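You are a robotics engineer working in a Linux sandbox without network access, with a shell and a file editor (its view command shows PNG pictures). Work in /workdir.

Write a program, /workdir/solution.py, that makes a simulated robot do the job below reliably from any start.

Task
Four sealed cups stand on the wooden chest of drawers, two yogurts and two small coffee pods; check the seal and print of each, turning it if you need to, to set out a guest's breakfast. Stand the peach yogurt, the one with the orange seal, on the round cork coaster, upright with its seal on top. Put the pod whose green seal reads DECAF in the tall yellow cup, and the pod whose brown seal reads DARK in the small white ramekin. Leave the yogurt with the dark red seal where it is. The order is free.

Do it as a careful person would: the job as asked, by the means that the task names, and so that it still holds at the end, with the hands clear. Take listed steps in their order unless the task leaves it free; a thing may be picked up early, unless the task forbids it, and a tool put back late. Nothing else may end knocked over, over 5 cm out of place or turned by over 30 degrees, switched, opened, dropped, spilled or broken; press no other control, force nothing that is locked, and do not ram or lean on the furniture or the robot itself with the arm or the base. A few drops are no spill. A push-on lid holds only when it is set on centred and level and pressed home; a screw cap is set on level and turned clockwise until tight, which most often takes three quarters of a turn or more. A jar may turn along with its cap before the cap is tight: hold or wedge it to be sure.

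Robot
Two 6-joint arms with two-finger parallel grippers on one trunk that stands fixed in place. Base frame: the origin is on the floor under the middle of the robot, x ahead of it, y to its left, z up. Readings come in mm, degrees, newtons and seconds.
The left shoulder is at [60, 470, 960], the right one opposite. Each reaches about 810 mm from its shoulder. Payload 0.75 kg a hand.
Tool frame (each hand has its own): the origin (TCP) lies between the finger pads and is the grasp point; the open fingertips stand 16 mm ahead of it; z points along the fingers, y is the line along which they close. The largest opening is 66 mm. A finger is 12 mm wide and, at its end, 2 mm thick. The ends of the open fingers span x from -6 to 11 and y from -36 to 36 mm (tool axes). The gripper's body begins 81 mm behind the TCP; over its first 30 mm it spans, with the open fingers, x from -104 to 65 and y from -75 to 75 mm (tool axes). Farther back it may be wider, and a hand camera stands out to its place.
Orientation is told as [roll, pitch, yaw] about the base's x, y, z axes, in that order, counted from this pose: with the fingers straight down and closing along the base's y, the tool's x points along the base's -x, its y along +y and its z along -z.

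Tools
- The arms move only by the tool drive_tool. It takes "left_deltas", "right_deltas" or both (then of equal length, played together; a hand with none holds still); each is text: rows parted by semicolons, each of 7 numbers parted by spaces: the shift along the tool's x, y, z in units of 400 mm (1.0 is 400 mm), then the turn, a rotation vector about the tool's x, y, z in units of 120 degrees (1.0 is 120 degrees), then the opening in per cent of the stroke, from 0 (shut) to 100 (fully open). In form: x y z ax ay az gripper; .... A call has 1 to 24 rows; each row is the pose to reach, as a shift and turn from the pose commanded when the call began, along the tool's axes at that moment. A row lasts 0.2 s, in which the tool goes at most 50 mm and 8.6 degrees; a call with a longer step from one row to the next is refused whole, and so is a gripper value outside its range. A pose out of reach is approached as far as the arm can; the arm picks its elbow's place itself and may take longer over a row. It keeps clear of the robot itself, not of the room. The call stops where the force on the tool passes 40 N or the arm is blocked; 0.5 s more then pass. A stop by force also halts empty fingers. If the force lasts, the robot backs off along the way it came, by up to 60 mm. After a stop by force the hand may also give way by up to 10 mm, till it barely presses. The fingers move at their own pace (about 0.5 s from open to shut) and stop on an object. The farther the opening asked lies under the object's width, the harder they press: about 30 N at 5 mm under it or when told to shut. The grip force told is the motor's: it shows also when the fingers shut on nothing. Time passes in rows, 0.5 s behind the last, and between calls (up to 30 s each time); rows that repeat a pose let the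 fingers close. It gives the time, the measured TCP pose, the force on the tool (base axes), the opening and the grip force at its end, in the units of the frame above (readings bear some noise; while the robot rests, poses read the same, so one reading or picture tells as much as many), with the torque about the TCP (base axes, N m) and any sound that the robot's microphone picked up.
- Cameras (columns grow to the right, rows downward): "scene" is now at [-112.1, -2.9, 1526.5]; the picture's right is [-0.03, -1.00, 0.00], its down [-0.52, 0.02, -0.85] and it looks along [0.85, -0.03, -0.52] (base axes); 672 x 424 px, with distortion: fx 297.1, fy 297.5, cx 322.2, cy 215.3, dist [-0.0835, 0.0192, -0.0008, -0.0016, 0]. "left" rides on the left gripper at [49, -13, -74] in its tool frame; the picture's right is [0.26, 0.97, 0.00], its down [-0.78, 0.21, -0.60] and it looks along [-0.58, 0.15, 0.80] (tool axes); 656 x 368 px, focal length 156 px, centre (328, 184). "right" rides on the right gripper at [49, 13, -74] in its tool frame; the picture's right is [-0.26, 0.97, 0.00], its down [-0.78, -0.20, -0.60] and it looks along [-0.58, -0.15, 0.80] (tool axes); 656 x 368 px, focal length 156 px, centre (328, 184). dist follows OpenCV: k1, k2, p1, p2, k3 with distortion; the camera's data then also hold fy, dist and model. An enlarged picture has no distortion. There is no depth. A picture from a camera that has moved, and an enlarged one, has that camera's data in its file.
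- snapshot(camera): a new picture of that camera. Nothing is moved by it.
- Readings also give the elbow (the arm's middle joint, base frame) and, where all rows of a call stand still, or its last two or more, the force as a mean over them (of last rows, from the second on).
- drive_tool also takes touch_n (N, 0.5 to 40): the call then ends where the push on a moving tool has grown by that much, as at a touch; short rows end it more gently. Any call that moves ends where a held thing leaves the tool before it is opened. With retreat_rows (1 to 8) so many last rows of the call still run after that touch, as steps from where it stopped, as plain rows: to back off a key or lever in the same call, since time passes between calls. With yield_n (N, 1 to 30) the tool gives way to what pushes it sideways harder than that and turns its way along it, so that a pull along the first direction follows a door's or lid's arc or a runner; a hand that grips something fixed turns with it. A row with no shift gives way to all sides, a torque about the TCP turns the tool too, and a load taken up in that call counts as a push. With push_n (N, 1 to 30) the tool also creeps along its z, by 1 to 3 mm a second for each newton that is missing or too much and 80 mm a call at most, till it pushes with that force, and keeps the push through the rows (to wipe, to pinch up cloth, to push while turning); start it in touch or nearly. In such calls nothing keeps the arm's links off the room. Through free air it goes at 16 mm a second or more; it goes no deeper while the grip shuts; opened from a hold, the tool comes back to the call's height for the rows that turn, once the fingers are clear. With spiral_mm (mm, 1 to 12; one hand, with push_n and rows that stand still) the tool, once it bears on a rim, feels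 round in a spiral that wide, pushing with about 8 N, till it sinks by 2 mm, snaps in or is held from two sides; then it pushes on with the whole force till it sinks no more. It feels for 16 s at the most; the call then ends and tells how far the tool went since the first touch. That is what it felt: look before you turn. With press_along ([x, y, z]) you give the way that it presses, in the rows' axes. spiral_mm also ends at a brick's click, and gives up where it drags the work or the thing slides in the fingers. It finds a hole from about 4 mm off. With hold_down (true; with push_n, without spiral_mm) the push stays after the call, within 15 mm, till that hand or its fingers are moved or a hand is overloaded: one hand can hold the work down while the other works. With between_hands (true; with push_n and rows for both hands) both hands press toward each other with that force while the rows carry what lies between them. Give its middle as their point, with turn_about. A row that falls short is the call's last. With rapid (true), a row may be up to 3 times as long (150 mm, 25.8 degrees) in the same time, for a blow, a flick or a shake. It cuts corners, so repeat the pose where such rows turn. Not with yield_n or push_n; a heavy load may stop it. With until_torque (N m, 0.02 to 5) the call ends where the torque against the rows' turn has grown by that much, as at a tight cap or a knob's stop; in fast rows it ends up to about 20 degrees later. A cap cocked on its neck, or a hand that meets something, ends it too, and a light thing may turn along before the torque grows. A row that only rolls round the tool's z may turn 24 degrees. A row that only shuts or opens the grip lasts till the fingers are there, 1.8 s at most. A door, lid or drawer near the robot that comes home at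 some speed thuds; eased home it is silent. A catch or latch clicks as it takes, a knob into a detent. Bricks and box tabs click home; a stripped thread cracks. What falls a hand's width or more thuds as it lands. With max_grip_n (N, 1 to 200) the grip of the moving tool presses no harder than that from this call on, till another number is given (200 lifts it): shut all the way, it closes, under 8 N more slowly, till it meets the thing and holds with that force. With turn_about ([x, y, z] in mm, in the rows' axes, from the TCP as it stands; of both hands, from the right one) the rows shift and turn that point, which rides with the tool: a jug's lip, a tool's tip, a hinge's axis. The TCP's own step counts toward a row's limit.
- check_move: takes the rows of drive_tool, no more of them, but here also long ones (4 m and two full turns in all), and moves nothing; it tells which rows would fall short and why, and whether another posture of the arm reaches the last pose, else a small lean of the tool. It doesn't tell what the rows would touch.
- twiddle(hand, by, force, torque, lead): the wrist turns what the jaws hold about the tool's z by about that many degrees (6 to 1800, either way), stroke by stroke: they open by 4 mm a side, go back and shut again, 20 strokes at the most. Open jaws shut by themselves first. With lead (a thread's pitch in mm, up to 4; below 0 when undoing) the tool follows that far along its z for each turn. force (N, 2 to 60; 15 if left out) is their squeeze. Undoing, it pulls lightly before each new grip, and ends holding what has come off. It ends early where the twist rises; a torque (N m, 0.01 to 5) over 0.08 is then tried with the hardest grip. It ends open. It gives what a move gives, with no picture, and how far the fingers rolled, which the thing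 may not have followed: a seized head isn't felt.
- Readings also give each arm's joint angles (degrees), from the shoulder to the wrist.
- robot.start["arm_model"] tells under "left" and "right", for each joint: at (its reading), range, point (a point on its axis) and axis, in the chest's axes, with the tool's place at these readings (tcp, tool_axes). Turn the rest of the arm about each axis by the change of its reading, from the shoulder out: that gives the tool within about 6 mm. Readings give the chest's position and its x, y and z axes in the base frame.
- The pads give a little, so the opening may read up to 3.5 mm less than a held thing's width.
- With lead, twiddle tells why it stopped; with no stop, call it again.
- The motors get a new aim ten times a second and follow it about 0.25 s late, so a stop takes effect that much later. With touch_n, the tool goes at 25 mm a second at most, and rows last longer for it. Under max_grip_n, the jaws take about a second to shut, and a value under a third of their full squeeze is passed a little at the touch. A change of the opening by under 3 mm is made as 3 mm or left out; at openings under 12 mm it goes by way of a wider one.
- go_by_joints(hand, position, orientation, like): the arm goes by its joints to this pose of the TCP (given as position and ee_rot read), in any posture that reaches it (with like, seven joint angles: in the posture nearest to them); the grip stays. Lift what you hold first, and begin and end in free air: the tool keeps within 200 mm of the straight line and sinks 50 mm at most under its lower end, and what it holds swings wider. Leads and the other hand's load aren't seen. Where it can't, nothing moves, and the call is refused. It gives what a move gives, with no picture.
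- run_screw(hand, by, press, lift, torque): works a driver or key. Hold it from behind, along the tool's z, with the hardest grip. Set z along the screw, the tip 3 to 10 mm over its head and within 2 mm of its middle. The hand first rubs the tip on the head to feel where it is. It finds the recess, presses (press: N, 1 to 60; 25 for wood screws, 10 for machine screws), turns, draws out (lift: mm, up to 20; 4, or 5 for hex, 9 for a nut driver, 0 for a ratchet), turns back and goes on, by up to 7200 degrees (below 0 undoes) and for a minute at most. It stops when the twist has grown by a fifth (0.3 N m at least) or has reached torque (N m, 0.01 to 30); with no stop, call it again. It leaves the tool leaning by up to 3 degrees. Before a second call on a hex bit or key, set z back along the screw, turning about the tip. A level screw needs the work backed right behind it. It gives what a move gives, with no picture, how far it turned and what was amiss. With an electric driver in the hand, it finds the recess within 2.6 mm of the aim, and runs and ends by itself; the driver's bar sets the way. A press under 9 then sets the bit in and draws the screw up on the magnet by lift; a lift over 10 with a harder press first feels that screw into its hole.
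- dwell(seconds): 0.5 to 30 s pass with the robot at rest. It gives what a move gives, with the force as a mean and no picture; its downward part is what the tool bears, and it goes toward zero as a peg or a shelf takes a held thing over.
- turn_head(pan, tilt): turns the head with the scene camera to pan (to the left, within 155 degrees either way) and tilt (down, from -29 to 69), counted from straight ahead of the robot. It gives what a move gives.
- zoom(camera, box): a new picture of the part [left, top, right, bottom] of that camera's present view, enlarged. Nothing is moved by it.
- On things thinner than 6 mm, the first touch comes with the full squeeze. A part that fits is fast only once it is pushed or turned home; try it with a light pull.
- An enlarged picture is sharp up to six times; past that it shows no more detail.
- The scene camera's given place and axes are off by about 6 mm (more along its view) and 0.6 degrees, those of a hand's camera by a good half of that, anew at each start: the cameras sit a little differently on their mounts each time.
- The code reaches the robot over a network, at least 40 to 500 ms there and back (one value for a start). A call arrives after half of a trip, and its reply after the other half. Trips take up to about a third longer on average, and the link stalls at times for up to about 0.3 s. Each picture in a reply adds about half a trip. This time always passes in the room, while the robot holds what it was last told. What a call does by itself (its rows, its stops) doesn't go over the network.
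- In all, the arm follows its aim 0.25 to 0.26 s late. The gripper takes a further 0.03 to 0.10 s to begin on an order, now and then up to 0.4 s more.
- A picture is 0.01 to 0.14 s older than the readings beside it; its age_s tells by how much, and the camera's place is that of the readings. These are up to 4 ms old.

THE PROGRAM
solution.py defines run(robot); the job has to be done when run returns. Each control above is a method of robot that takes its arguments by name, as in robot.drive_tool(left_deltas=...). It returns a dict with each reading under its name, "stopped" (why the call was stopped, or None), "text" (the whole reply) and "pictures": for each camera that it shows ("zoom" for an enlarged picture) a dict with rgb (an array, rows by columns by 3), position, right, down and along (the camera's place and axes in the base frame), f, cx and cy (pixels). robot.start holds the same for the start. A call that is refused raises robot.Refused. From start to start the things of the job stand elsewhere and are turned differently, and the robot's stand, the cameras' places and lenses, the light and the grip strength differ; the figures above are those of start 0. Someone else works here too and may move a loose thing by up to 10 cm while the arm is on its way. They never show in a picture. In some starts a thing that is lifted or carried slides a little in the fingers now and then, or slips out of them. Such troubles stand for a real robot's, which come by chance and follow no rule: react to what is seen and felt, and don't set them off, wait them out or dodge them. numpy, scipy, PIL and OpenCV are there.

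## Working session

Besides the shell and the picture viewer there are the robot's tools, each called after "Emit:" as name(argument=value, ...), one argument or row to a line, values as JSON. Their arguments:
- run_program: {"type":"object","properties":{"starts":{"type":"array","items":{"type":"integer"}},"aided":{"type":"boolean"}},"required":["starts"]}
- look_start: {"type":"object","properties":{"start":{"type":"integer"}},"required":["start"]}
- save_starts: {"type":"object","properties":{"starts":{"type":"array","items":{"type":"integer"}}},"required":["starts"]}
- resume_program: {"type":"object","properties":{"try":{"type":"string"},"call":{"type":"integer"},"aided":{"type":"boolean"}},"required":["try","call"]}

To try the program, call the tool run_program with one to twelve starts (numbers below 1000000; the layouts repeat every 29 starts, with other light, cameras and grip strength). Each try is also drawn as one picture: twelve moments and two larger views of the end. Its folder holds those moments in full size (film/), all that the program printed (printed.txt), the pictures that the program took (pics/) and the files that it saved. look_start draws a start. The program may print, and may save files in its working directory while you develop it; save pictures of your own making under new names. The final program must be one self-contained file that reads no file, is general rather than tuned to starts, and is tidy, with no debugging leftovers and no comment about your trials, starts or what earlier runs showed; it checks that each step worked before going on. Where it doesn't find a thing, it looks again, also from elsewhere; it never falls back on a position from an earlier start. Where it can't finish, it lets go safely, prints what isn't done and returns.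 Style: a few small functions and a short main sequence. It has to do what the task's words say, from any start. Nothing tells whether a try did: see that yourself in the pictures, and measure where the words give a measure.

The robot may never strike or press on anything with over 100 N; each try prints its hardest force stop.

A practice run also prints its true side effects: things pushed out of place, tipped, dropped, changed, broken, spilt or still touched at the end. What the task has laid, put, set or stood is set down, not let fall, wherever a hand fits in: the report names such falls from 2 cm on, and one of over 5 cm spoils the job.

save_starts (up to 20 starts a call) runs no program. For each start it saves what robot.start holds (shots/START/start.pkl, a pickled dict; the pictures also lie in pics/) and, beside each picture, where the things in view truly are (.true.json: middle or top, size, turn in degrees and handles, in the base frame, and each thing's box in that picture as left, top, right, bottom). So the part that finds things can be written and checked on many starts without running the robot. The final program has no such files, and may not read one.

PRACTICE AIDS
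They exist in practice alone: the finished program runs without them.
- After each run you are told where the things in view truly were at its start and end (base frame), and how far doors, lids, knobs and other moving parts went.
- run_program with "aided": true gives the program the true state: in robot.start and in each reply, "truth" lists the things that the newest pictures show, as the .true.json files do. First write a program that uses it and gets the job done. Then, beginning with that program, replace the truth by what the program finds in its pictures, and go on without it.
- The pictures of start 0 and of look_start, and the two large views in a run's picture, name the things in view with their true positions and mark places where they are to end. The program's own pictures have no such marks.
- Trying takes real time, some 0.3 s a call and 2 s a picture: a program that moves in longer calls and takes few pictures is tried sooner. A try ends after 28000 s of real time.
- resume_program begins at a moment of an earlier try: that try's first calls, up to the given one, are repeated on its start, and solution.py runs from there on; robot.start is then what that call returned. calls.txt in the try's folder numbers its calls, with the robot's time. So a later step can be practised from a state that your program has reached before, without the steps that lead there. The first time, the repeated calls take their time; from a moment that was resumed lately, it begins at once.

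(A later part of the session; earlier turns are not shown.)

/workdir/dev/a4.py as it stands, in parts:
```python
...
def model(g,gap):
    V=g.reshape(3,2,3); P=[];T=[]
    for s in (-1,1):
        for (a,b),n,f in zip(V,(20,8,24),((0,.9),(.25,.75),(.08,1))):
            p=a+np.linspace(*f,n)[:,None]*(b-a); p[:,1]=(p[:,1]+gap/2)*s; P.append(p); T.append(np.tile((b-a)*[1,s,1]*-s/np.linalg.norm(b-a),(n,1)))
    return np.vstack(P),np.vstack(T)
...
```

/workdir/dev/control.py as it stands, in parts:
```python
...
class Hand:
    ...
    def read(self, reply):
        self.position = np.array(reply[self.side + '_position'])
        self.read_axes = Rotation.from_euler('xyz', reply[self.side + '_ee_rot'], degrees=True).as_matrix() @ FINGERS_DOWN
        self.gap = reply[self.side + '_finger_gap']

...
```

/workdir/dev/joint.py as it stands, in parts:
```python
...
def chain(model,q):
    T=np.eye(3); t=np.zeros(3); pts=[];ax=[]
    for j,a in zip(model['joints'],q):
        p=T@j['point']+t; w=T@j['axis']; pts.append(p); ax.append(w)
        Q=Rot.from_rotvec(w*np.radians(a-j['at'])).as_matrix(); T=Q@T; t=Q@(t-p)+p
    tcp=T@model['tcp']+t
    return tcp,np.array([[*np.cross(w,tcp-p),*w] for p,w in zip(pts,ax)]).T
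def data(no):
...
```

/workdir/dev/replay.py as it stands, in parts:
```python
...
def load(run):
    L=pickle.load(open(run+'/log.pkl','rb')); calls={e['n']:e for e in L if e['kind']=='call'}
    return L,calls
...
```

```bash
cd /workdir && python3 - <<'E'
s=open('dev/joint.py').read()
s=s.replace("""    for j,a in zip(model['joints'],q):
        p=T@j['point']+t; w=T@j['axis']; pts.append(p); ax.append(w)
        Q=Rot.from_rotvec(w*np.radians(a-j['at'])).as_matrix()""","""    for P,W,at,a in zip(model['point'],model['axis'],model['at'],q):
        p=T@P+t; w=T@W; pts.append(p); ax.append(w)
        Q=Rot.from_rotvec(w*np.radians(a-at)).as_matrix()""")
open('dev/joint.py','w').write(s)
E
python3 dev/joint.py 6 | cut -c1-170
```

```text
2 a [-55. 119.  76.] da [ 22.4 -53.8  46.5  -1.5 -33.8 -12.8] lag [-1.69  0.28 -0.02  1.56 -0.01 -1.44] tau [-0.5 -0.9 -4.1 -1.7]
9 a [-38. 120.  53.] da [ -1.4  16.5   0.9   1.1 -22.3  -1.1] lag [ 0.04  0.56 -0.29  0.37 -0.07 -0.21] tau [-0.4 -0.1  1.5  1.3]
10 a [-38. 125.  48.] da [ 0.3  0.1  5.2 -0.3 -5.2  0.4] lag [-0.29 -0.06  0.24  0.71 -0.09 -0.7 ] tau [-0.5 -1.  -3.8 -1.6]
12 a [-33. 126.  43.] da [  6.4   4.8   1.2 -11.2  -5.    9.7] lag [-0.17  0.69  0.24  0.54 -0.21 -0.46] tau [-0.2 -1.5 -1.6 -0.2]
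13 a [-33. 127.  42.] da [ 0.   0.4  0.9 -0.2 -1.3  0. ] lag [-0.19  0.7   0.14  0.47 -0.09 -0.17] tau [-0.2 -2.  -2.8 -0.6]
15 a [-25. 127.  35.] da [-0.7  7.4  0.  -1.1 -7.   1.2] lag [-0.11  0.45  0.01 -0.16 -0.35  0.3 ] tau [ 0.2 -0.8  0.2  0.6]
16 a [-25. 127.  34.] da [-0.1  0.4  0.  -0.5 -0.7  0.4] lag [ 0.01  0.39  0.31 -0.11 -0.27  0.34] tau [-0.4 -2.5 -3.2 -0.8]
17 a [-25. 127.  34.] da [ 0.   0.1  0.3 -0.5 -0.3  0.5] lag [ 0.09  0.32  0.48  0.2  -0.3   0.21] tau [-0.3 -2.7 -3.7 -1. ]
18 a [-25. 128.  34.] da [ 0.5  0.   0.5 -0.9 -0.3  1.2] lag [-0.14  0.21  0.37  0.76 -0.29 -0.57] tau [-0.3 -1.8 -3.5 -1.1]
20 a [-25. 128.  33.] da [ 0.   0.   0.4 -0.2 -0.5  0.2] lag [-0.18  0.24 -0.03  0.9   0.18 -0.72] tau [-0.2 -0.8 -2.6 -1. ]
21 a [-25. 126.  36.] da [ 0.1  0.  -1.9  0.9  3.  -1. ] lag [-0.24 -0.42 -0.95  1.24  0.59 -1.25] tau [-0.5  3.2  4.5  1.3]
23 a [-26. 112.  51.] da [  0.1  -1.  -14.1   3.5  14.8  -4.8] lag [-0.54 -0.33 -1.18  1.03  0.55 -1.03] tau [-0.1  3.1  3.9  1. ]
24 a [26. 48. 62.] da [  5.4  51.9 -64.1   5.3  10.9  -8. ] lag [ 0.02  0.33 -0.8   0.42  0.1   0.02] tau [-0.2  2.7  6.   4.8]
25 a [26. 47. 62.] da [ 0.1  0.4 -0.6  0.   0.1  0. ] lag [ 0.03  0.26 -0.73  0.42  0.2   0.02] tau [-1.1  3.6  7.4  5.5]
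27 a [26. 54. 56.] da [ 1.6 -0.1  7.1 -1.8 -5.7  2.6] lag [-0.04 -0.97  0.19  0.44 -0.22 -0.03] tau [-0.1 -3.2 -6.  -3.9]
28 a [26. 54. 57.] da [0.1 0.  0.  0.  0.5 0. ] lag [-0.06 -1.24 -0.46  0.45  0.1  -0.15] tau [-0.2  2.8  2.6  1. ]
29 a [26. 53. 58.] da [ 0.   0.  -1.6  0.   1.5  0. ] lag [-0.09 -1.08 -0.47  0.54  0.03 -0.28] tau [-0.7  4.4  5.7  3.2]
31 a [26. 58. 52.] da [ 0.  -0.8  5.4 -0.6 -5.6  0.6] lag [-0.12 -1.03  0.58  0.38 -0.02 -0.13] tau [ 1.  -3.8 -7.4 -4.6]
32 a [25. 59. 53.] da [ 0.  -0.2  0.3  0.   0.1  0. ] lag [-0.13 -1.41  0.55  0.43  0.29 -0.2 ] tau [ 0.6 -2.6 -6.8 -4.9]
33 a [25. 59. 53.] da [ 0.  -0.1  0.1  0.   0.5  0. ] lag [-0.18 -1.66  0.45  0.56  0.21 -0.37] tau [ 0.8 -1.  -5.5 -4.5]
34 a [25. 59. 54.] da [ 0.  -0.2 -0.1  0.1  0.8 -0.2] lag [-0.21 -1.56 -0.1   0.63  0.07 -0.32] tau [0.2 2.6 1.7 0.3]
36 a [24. 58. 54.] da [ 0.  -0.7 -0.2  0.   0.1  0. ] lag [-0.24 -0.77 -0.12  0.75  0.09 -0.44] tau [-0.3  0.8  1.   0.4]
37 a [26. 47. 63.] da [  0.    1.6 -11.1   0.4   8.9  -1. ] lag [-0.22  0.58 -1.31  0.82  0.42 -0.54] tau [-1.7  4.2  7.7  5.6]
38 a [-54. 118.  78.] da [  0.8 -79.8  71.   -6.2  14.8   8.6] lag [-3.07  0.15  0.09  2.3  -0.42 -2.63] tau [ 0.6 -0.7 -3.6 -2.1]
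87 a [-11. 111.  27.] da [  7.7  42.9  -7.4   0.  -50.5  -1.1] lag [-0.04  0.44 -0.51  0.58 -0.73 -0.06] tau [-0.7  0.8  4.9  2.6]
88 a [-10. 114.  22.] da [ 0.1  1.   3.6 -3.1 -5.5  3.5] lag [-0.02  0.6   0.16  0.41 -0.45  0.05] tau [-0.2 -3.2 -3.8 -1.2]
89 a [-10. 115.  21.] da [ 0.   0.5  0.5 -1.3 -1.   1.4] lag [ 0.03  0.55  0.27  1.   -0.58 -0.52] tau [-0.7 -2.7 -3.3 -0.9]
91 a [ -2. 111.  20.] da [ 2.4  7.  -3.8 -6.2 -0.8  7.6] lag [-0.12  0.5  -0.92  1.72 -0.43 -0.95] tau [-1.1  0.   4.1  2.3]
92 a [ -2. 110.  20.] da [ 0.1  0.6 -0.9  0.   0.   0. ] lag [-0.06  0.47 -0.94  1.66 -0.13 -0.84] tau [-1.6  0.4  4.7  2.4]
94 a [  6. 106.  17.] da [-0.5  7.9 -4.5 -2.3 -3.1  2.1] lag [-0.21  0.4  -0.83  0.69 -0.18 -0.07] tau [-0.8  0.1  4.2  2.2]
95 a [  6. 105.  17.] da [-0.1  0.5 -0.6  0.2  0.  -0.1] lag [-0.33  0.43 -1.02  1.54 -0.04 -1.12] tau [-0.5  0.7  4.8  2.3]
96 a [  7. 105.  17.] da [-0.1  0.2 -0.4  0.6  0.  -0.6] lag [-0.21  0.27 -0.91  1.12  0.19 -0.66] tau [-0.2  0.7  4.9  2.3]
98 a [  7. 105.  17.] da [-0.2  0.   0.   0.2  0.3 -0.1] lag [-0.27 -0.56  0.19  2.33 -0.19 -1.98] tau [ 0.1 -1.8 -4.4 -1.8]
99 a [  7. 105.  17.] da [ 0.   0.   0.2 -0.2  0.   0.2] lag [-0.24 -0.78  0.08  2.57  0.02 -2.22] tau [ 0.9  0.2 -2.9 -1.7]
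100 a [  7. 105.  17.] da [ 0.   0.   0.   0.4  0.2 -0.4] lag [-0.19 -0.99 -0.01  2.47  0.04 -2.09] tau [ 0.7  0.7 -2.5 -1.6]
101 a [  7. 105.  18.] da [ 0.   0.   0.1  0.3  0.4 -0.3] lag [-0.18 -1.12 -0.38  2.85  0.11 -2.44] tau [ 0.   1.6  0.  -0.4]
102 a [  7. 105.  18.] da [ 0.  -0.1 -0.1  1.3  0.3 -1.6] lag [-0.15 -1.05 -0.38  1.29 -0.15 -0.62] tau [-0.2 -0.9 -0.4 -0.2]
103 a [  7. 104.  19.] da [ 0.   0.  -0.5  1.5  1.2 -1.1] lag [-0.19 -1.64 -0.59  1.32 -0.23 -1.14] tau [-0.3  1.6  1.9  0.5]
104 a [  6. 103.  22.] da [ 0.  -0.3 -1.8  2.9  2.7 -3.2] lag [-0.16 -1.97 -0.66  0.9  -0.26 -0.63] tau [-0.1  5.7  4.8  1.4]
105 a [  6. 102.  23.] da [ 0.  -0.2 -0.9  0.7  1.  -0.7] lag [-0.17 -2.12 -0.58  1.06 -0.32 -0.84] tau [-0.6  5.9  5.   1.6]
107 a [ -6. 119.  18.] da [ -7.6 -12.6  17.3  -8.5  -5.4   9. ] lag [-0.23 -1.45  0.1   1.51 -0.31 -0.95] tau [ 1.   1.6 -3.3 -1.6]
108 a [ -7. 119.  18.] da [ 0.  -0.7  0.   1.9  0.9 -2. ] lag [-0.22 -1.52 -0.57  1.45  0.18 -0.93] tau [-0.1  4.2  3.   0.6]
109 a [ -7. 119.  19.] da [ 0.  -0.2 -0.4  0.9  0.7 -0.8] lag [-0.29 -1.51 -1.02  1.84  0.25 -1.47] tau [-0.1  5.2  5.3  1.6]
110 a [ -7. 118.  20.] da [ 0.   0.  -0.7  0.9  0.7 -1. ] lag [-0.3  -1.38 -1.02  1.64  0.26 -1.16] tau [-0.   4.9  5.   1.5]
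112 a [ -7. 120.  16.] da [-0.1  0.1  2.5 -8.3 -4.2  8.8] lag [-0.14  0.29  0.06  2.35 -0.4  -2.06] tau [ 0.3 -1.8 -2.5 -0.7]
113 a [ -7. 121.  15.] da [ 0.2  0.2  0.5 -1.6 -0.5  1.7] lag [-0.03  0.44  0.09  1.75 -0.52 -1.39] tau [-0.2 -1.6 -2.6 -0.6]
114 a [ -7. 121.  15.] da [ 0.   0.1  0.1 -1.  -0.4  0.9] lag [ 0.07  0.52  0.    2.11 -0.31 -1.59] tau [-0.3 -2.8 -3.2 -0.7]
115 a [ -7. 121.  14.] da [ 0.   0.1  0.1  1.4 -0.3 -1.3] lag [ 0.09  0.46 -0.06  0.68  0.08 -0.21] tau [ 0.3 -2.3 -2.3 -0.6]
117 a [-22. 126.  24.] da [  1.1 -14.7   4.8  11.4   9.9 -11.5] lag [ 0.12 -0.77  0.08  0.73  0.35 -0.3 ] tau [ 0.3  0.7 -3.5 -2.1]
119 a [-23. 113.  39.] da [  0.2  -1.3 -13.3   7.5  15.   -8.9] lag [-0.4  -0.63 -0.98  0.98  0.19 -0.71] tau [-0.7  3.5  4.1  1.2]
120 a [-54. 118.  78.] da [ -5.5 -30.6   5.3   2.6  38.7  -2.5] lag [-2.24  0.34 -0.26  1.49 -0.02 -1.69] tau [ 0.4 -0.3 -2.3 -1.5]
```

```bash
cd /workdir && cat > dev/lagplot.py <<'E'
import sys; sys.path.insert(0,'dev')
from joint import *
import cv2
D=[dict(d,run=int(n)) for n in sys.argv[1:] for d in data(int(n))]
im=np.full((800,1500,3),255,np.uint8)
for k,j in enumerate((1,2,4)):
    for y in np.arange(-3,1.6,.5): cv2.line(im,(k*500+20,int(250-y*150)),(k*500+480,int(250-y*150)),(200,200,200) if y else (0,0,0)); cv2.putText(im,str(y),(k*500,int(250-y*150)),0,.4,(0,0,0))
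    for x in range(200,800,100): cv2.putText(im,str(x),(k*500+int((x-150)*.75),780),0,.4,(0,0,0))
    for d in D:
        r=np.hypot(d['pos'][0]-60,abs(d['pos'][1]-(470 if d['h']=='left' else -470)))
        if abs(d['da'][j])<.15: continue
        c=(0,0,255) if d['da'][j]>0 else (255,0,0)
        if d['h']=='right': c=(0,160,255) if d['da'][j]>0 else (255,180,0)
        cv2.circle(im,(k*500+int((r-150)*.75),int(250-d['lag'][j]*150)),5 if 50<d['gap']<62 else 3,c,-1 if abs(d['da'][j])<4 else 1)
cv2.imwrite('m.png',im)
E
python3 dev/lagplot.py 6 && python3 - <<'E'
import sys; sys.path.insert(0,'/workdir/dev')
from joint import *
for d in data(6):
    if d['h']=='right' and 55<d['n']<80: print(d['n'],'a',d['a'][[1,2,4]].round(),'da',d['da'][[0,1,2,4]].round(1),'lag',d['lag'][[0,1,2,4]])
E
```

```text
56 a [-13. 111.  50.] da [ 0.   0.  -1.4  2.4] lag [-0.25 -0.42 -1.03  0.48]
58 a [-13. 106.  56.] da [ 0.   0.  -5.5  6.3] lag [-0.32 -1.15 -1.04  0.42]
59 a [ 8. 79. 60.] da [  7.2  20.7 -26.3   4.1] lag [-0.28  0.13 -0.72  0.12]
60 a [ 8. 78. 61.] da [ 0.   0.4 -0.9  0.4] lag [-0.28  0.11 -0.68  0.1 ]
62 a [ 8. 85. 56.] da [ 0.1  0.   6.1 -4.4] lag [-0.28 -1.52  0.48 -0.41]
63 a [ 8. 85. 57.] da [0.  0.  0.  0.7] lag [-0.26 -2.07 -0.12  0.04]
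64 a [ 8. 84. 58.] da [ 0.  -0.1 -1.   1.5] lag [-0.24 -2.22 -0.35 -0.09]
65 a [ 8. 83. 59.] da [ 0.   0.  -0.8  0.8] lag [-0.24 -2.13 -0.51 -0.02]
67 a [ 8. 87. 54.] da [ 0.  -0.1  4.  -5.6] lag [-0.13 -0.98  0.52 -0.59]
68 a [ 8. 87. 54.] da [0.  0.  0.  0.1] lag [-0.09 -1.23  0.2  -0.13]
69 a [ 8. 87. 54.] da [ 0.  -0.1  0.   0.4] lag [-0.04 -1.43 -0.08  0.06]
70 a [ 8. 87. 55.] da [ 0.1  0.  -0.2  0.7] lag [-0.07 -1.43 -0.54  0.01]
72 a [ 7. 88. 52.] da [ 0.1 -0.6  1.9 -3.3] lag [-0.36 -0.94  1.12 -0.5 ]
73 a [ 6. 89. 51.] da [-0.1 -0.5  0.9 -0.6] lag [-0.35 -0.97  1.03 -0.07]
74 a [ 6. 90. 51.] da [-0.1 -0.1  0.9 -0.1] lag [-0.27 -1.18  0.51 -0.14]
75 a [ 6. 90. 52.] da [ 0.   0.  -0.2  1. ] lag [-0.27 -1.06 -0.24 -0.21]
76 a [ 6. 90. 52.] da [ 0.   0.  -0.2  0.1] lag [-0.26 -1.02 -0.09 -0.3 ]
78 a [ 6. 85. 58.] da [ 0.  -0.1 -5.3  5.6] lag [-0.29 -1.18 -0.32 -0.22]
79 a [ 6. 84. 58.] da [ 0.   0.  -0.1  0. ] lag [-0.31 -1.12 -0.28 -0.22]
```

```bash
cd /workdir && python3 - <<'E'
import pickle
L=pickle.load(open('runs/006_start0/log.pkl','rb'))
for e in L:
    if e['kind']=='call' and 19<=e['n']<=38:
        t=e['r'].get('truth'); print(e['n'],e['name'],e['r'].get('time'),None if t is None else [(x['name'][:5],x['centre'],x.get('tilt')) for x in t if x['name'][:5] in('decaf','yello')])
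print([e for e in L if e['kind']=='call'][20]['r']['text'])
E
```

```text
19 snapshot None [('decaf', [351.0, 253.0, 1021.0], 0), ('yello', [484.0, 24.0, 1043.0], 1)]
20 drive_tool 32.7 [('decaf', [351.0, 253.0, 1021.0], 0), ('yello', [484.0, 24.0, 1043.0], 1)]
21 drive_tool 34.1 [('decaf', [350.0, 254.0, 1028.0], 1), ('yello', [484.0, 24.0, 1043.0], 1)]
22 snapshot None [('decaf', [350.0, 254.0, 1028.0], 1), ('yello', [484.0, 24.0, 1043.0], 1)]
23 drive_tool 36.6 [('decaf', [348.0, 251.0, 1104.0], 1), ('yello', [484.0, 24.0, 1043.0], 1)]
24 drive_tool 41.0 [('decaf', [493.0, 32.0, 1119.0], 2), ('yello', [484.0, 24.0, 1043.0], 1)]
25 drive_tool 42.0 [('decaf', [494.0, 30.0, 1119.0], 2), ('yello', [484.0, 24.0, 1043.0], 1)]
26 snapshot None [('decaf', [494.0, 30.0, 1119.0], 2), ('yello', [484.0, 24.0, 1043.0], 1)]
27 drive_tool 45.0 [('decaf', [488.0, 19.0, 1081.0], 2), ('yello', [484.0, 24.0, 1043.0], 1)]
28 drive_tool 46.3 [('decaf', [486.0, 20.0, 1079.0], 2), ('yello', [484.0, 24.0, 1043.0], 1)]
29 drive_tool 47.5 [('decaf', [485.0, 21.0, 1087.0], 2), ('yello', [484.0, 24.0, 1043.0], 1)]
30 snapshot None [('decaf', [485.0, 21.0, 1088.0], 2), ('yello', [484.0, 24.0, 1043.0], 1)]
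31 drive_tool 50.0 [('decaf', [488.0, 19.0, 1068.0], 2), ('yello', [484.0, 23.0, 1043.0], 1)]
32 drive_tool 51.0 [('decaf', [487.0, 20.0, 1068.0], 2), ('yello', [483.0, 24.0, 1043.0], 1)]
33 drive_tool 52.0 [('decaf', [486.0, 21.0, 1068.0], 2), ('yello', [483.0, 25.0, 1043.0], 1)]
34 drive_tool 53.0 [('decaf', [484.0, 23.0, 1068.0], 3), ('yello', [481.0, 27.0, 1043.0], 2)]
35 snapshot None [('decaf', [484.0, 23.0, 1068.0], 3), ('yello', [481.0, 27.0, 1043.0], 2)]
36 drive_tool 55.1 [('decaf', [479.0, 25.0, 1027.0], 2), ('yello', [480.0, 22.0, 1044.0], 2)]
37 drive_tool 56.3 [('decaf', [479.0, 25.0, 1026.0], 1), ('yello', [481.0, 23.0, 1043.0], 1)]
38 drive_tool 60.7 [('decaf', [479.0, 25.0, 1026.0], 1), ('yello', [481.0, 23.0, 1043.0], 1)]
time: 34.1
left_position: [347.0, 254.0, 1055.7]
left_ee_rot: [7.3, -43.8, -40.1]
left_force: [-0.4, 2.2, -10.3]
left_moment: [-0.18, -0.28, -0.06]
left_finger_gap: 43.4
left_gripper_force: 8.1
left_joint angles: [41.7, -24.9, 0.0, 126.2, -14.4, 36.0, 12.8]
left_elbow: [6.0, 518.0, 1257.0]
right_position: [212.1, -362.4, 1161.1]
right_ee_rot: [-0.7, -40.5, 35.6]
right_force: [-2.7, -3.0, -0.3]
right_moment: [-0.05, 0.07, 0.04]
right_finger_gap: 66.0
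right_gripper_force: 0.0
right_joint angles: [36.9, -55.1, 0.0, 118.9, -1.6, 75.9, 1.4]
right_elbow: [-110.0, -597.0, 1179.9]
left joints allow a turn about the tool's z of: [180.0, -160.0]
chest position: [-0.0, 0.1, 960.0]
chest axes: [[1.0, 0.0, 0.0], [0.0, 1.0, 0.0], [0.0, 0.0, 1.0]]
head pan, tilt: [5.0, 42.0]
```

```bash
cd /workdir && python3 - <<'E'
import pickle,glob
for s in list(range(0,32))+[44,47,58,59,76]:
    try: S=pickle.load(open(f'shots/{s}/start.pkl','rb'))
    except Exception as e: continue
    print(s,S['left_position'],S['left_ee_rot'],S['right_position'],S['right_ee_rot'],S['chest position'])
E
```

```text
0 [386.9, 387.1, 1156.7] [0.2, 0.7, 0.0] [300.4, -469.9, 1158.7] [0.1, 0.3, 0.0] [-0.0, 0.1, 960.0]
1 [300.3, 469.2, 1158.1] [0.0, 0.4, 0.1] [300.4, -470.0, 1158.5] [0.1, 0.3, -0.2] [-0.0, 0.0, 960.1]
2 [293.0, 411.2, 1158.5] [0.0, 0.2, 0.0] [300.6, -470.1, 1157.9] [0.1, 0.4, -0.2] [-0.0, -0.0, 959.9]
3 [293.1, 411.3, 1158.4] [0.0, 0.3, 0.0] [300.7, -469.7, 1158.2] [0.1, 0.3, 0.2] [-0.1, 0.0, 960.1]
4 [293.2, 411.3, 1158.0] [0.2, 0.4, 0.0] [300.4, -470.2, 1158.5] [-0.1, 0.3, 0.2] [0.1, 0.2, 959.9]
5 [293.2, 410.7, 1158.2] [0.1, 0.3, 0.0] [300.3, -469.9, 1158.5] [-0.1, 0.3, 0.1] [0.1, -0.0, 960.2]
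6 [293.3, 411.3, 1158.0] [0.2, 0.3, -0.1] [300.4, -470.0, 1158.5] [0.0, 0.3, 0.2] [-0.0, 0.1, 960.1]
7 [293.0, 411.3, 1158.5] [0.2, 0.2, 0.0] [300.4, -470.1, 1158.8] [-0.1, 0.2, -0.1] [0.0, 0.2, 959.9]
8 [293.1, 411.2, 1157.9] [0.2, 0.4, -0.1] [300.5, -469.7, 1158.8] [0.1, 0.2, -0.1] [-0.0, -0.0, 960.0]
9 [293.0, 411.2, 1158.1] [0.1, 0.3, -0.1] [300.6, -470.2, 1158.1] [-0.1, 0.4, 0.1] [-0.1, -0.0, 960.1]
10 [293.5, 411.1, 1158.7] [0.2, 0.2, -0.1] [300.4, -469.8, 1159.1] [0.1, 0.2, -0.2] [0.1, 0.0, 960.1]
11 [293.0, 411.0, 1157.8] [0.2, 0.4, 0.0] [300.3, -470.6, 1158.5] [-0.1, 0.3, -0.3] [0.0, -0.1, 960.1]
12 [293.1, 410.9, 1158.1] [0.1, 0.4, -0.1] [300.5, -470.5, 1157.7] [-0.1, 0.4, 0.1] [-0.0, -0.1, 960.0]
13 [293.1, 411.3, 1158.1] [0.1, 0.3, -0.1] [300.3, -470.3, 1158.2] [-0.1, 0.4, -0.2] [-0.1, 0.1, 960.0]
14 [292.8, 410.8, 1158.6] [0.1, 0.3, -0.1] [300.7, -470.5, 1158.4] [-0.1, 0.3, 0.0] [-0.1, 0.0, 960.0]
15 [300.1, 469.7, 1158.2] [0.0, 0.4, 0.1] [300.3, -469.7, 1158.7] [0.1, 0.3, 0.2] [-0.2, 0.1, 960.0]
16 [293.1, 411.0, 1158.4] [0.1, 0.3, -0.1] [300.7, -469.8, 1158.0] [0.1, 0.4, -0.2] [-0.1, -0.0, 960.0]
17 [293.2, 411.0, 1158.9] [0.2, 0.2, -0.1] [300.5, -470.0, 1158.3] [-0.1, 0.3, 0.1] [0.1, 0.2, 960.1]
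18 [229.0, 644.3, 1150.6] [46.2, -34.9, -15.3] [300.5, -469.9, 1158.1] [-0.1, 0.3, -0.1] [-0.1, 0.0, 960.1]
19 [293.5, 410.8, 1158.2] [0.1, 0.3, -0.1] [300.6, -469.8, 1158.4] [0.1, 0.3, 0.0] [-0.1, 0.1, 959.9]
20 [293.0, 411.4, 1158.5] [0.1, 0.3, 0.1] [300.6, -469.5, 1158.3] [0.1, 0.4, 0.1] [0.0, -0.1, 960.1]
21 [293.1, 411.1, 1158.5] [0.0, 0.3, 0.0] [300.4, -470.3, 1158.3] [-0.1, 0.3, 0.1] [-0.0, 0.2, 960.0]
22 [293.0, 411.3, 1157.9] [0.2, 0.4, 0.0] [300.7, -470.3, 1158.5] [0.0, 0.3, -0.2] [-0.1, -0.1, 960.1]
23 [387.3, 386.9, 1157.6] [0.0, 0.5, -0.1] [300.5, -469.9, 1158.6] [0.1, 0.2, 0.2] [-0.1, 0.0, 959.9]
24 [292.7, 410.8, 1158.7] [0.0, 0.3, -0.1] [300.4, -469.4, 1158.2] [0.1, 0.3, 0.2] [-0.0, 0.1, 959.8]
25 [292.7, 411.3, 1158.6] [0.0, 0.3, 0.1] [300.3, -470.2, 1158.4] [0.0, 0.3, 0.1] [0.1, 0.0, 959.9]
26 [293.2, 410.7, 1158.4] [0.1, 0.3, -0.1] [300.5, -469.6, 1158.3] [0.1, 0.4, -0.2] [-0.1, -0.1, 960.0]
27 [293.5, 410.5, 1158.4] [0.1, 0.3, -0.1] [300.9, -469.8, 1158.2] [0.1, 0.3, -0.1] [-0.0, -0.0, 960.0]
28 [293.2, 411.0, 1158.4] [0.1, 0.3, 0.0] [300.3, -470.0, 1158.5] [0.0, 0.3, -0.1] [0.2, 0.1, 959.9]
29 [387.0, 387.0, 1156.6] [0.2, 0.7, 0.0] [300.4, -469.7, 1158.5] [0.1, 0.3, 0.0] [0.1, -0.0, 959.9]
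30 [300.3, 469.3, 1158.2] [0.0, 0.4, 0.1] [300.3, -470.0, 1158.4] [0.1, 0.3, -0.2] [0.0, -0.0, 960.0]
31 [293.4, 411.2, 1158.6] [0.2, 0.2, -0.1] [300.5, -470.1, 1158.1] [0.1, 0.4, -0.2] [-0.1, -0.0, 960.0]
44 [300.2, 469.5, 1158.1] [0.0, 0.4, 0.1] [300.5, -469.6, 1158.7] [0.1, 0.3, 0.2] [0.0, -0.1, 960.0]
47 [228.8, 644.2, 1150.8] [46.2, -34.9, -15.3] [300.5, -470.1, 1158.1] [-0.1, 0.3, -0.1] [-0.0, 0.0, 960.0]
58 [387.1, 387.2, 1156.7] [0.2, 0.7, 0.0] [300.3, -469.8, 1158.6] [0.1, 0.3, 0.0] [-0.2, -0.1, 960.1]
59 [300.7, 469.4, 1158.5] [0.0, 0.2, 0.1] [300.3, -469.9, 1158.4] [0.1, 0.3, -0.2] [-0.0, -0.1, 960.1]
76 [228.7, 644.1, 1150.7] [46.2, -34.9, -15.3] [300.4, -470.0, 1158.3] [-0.1, 0.3, -0.1] [-0.0, 0.1, 960.0]
```

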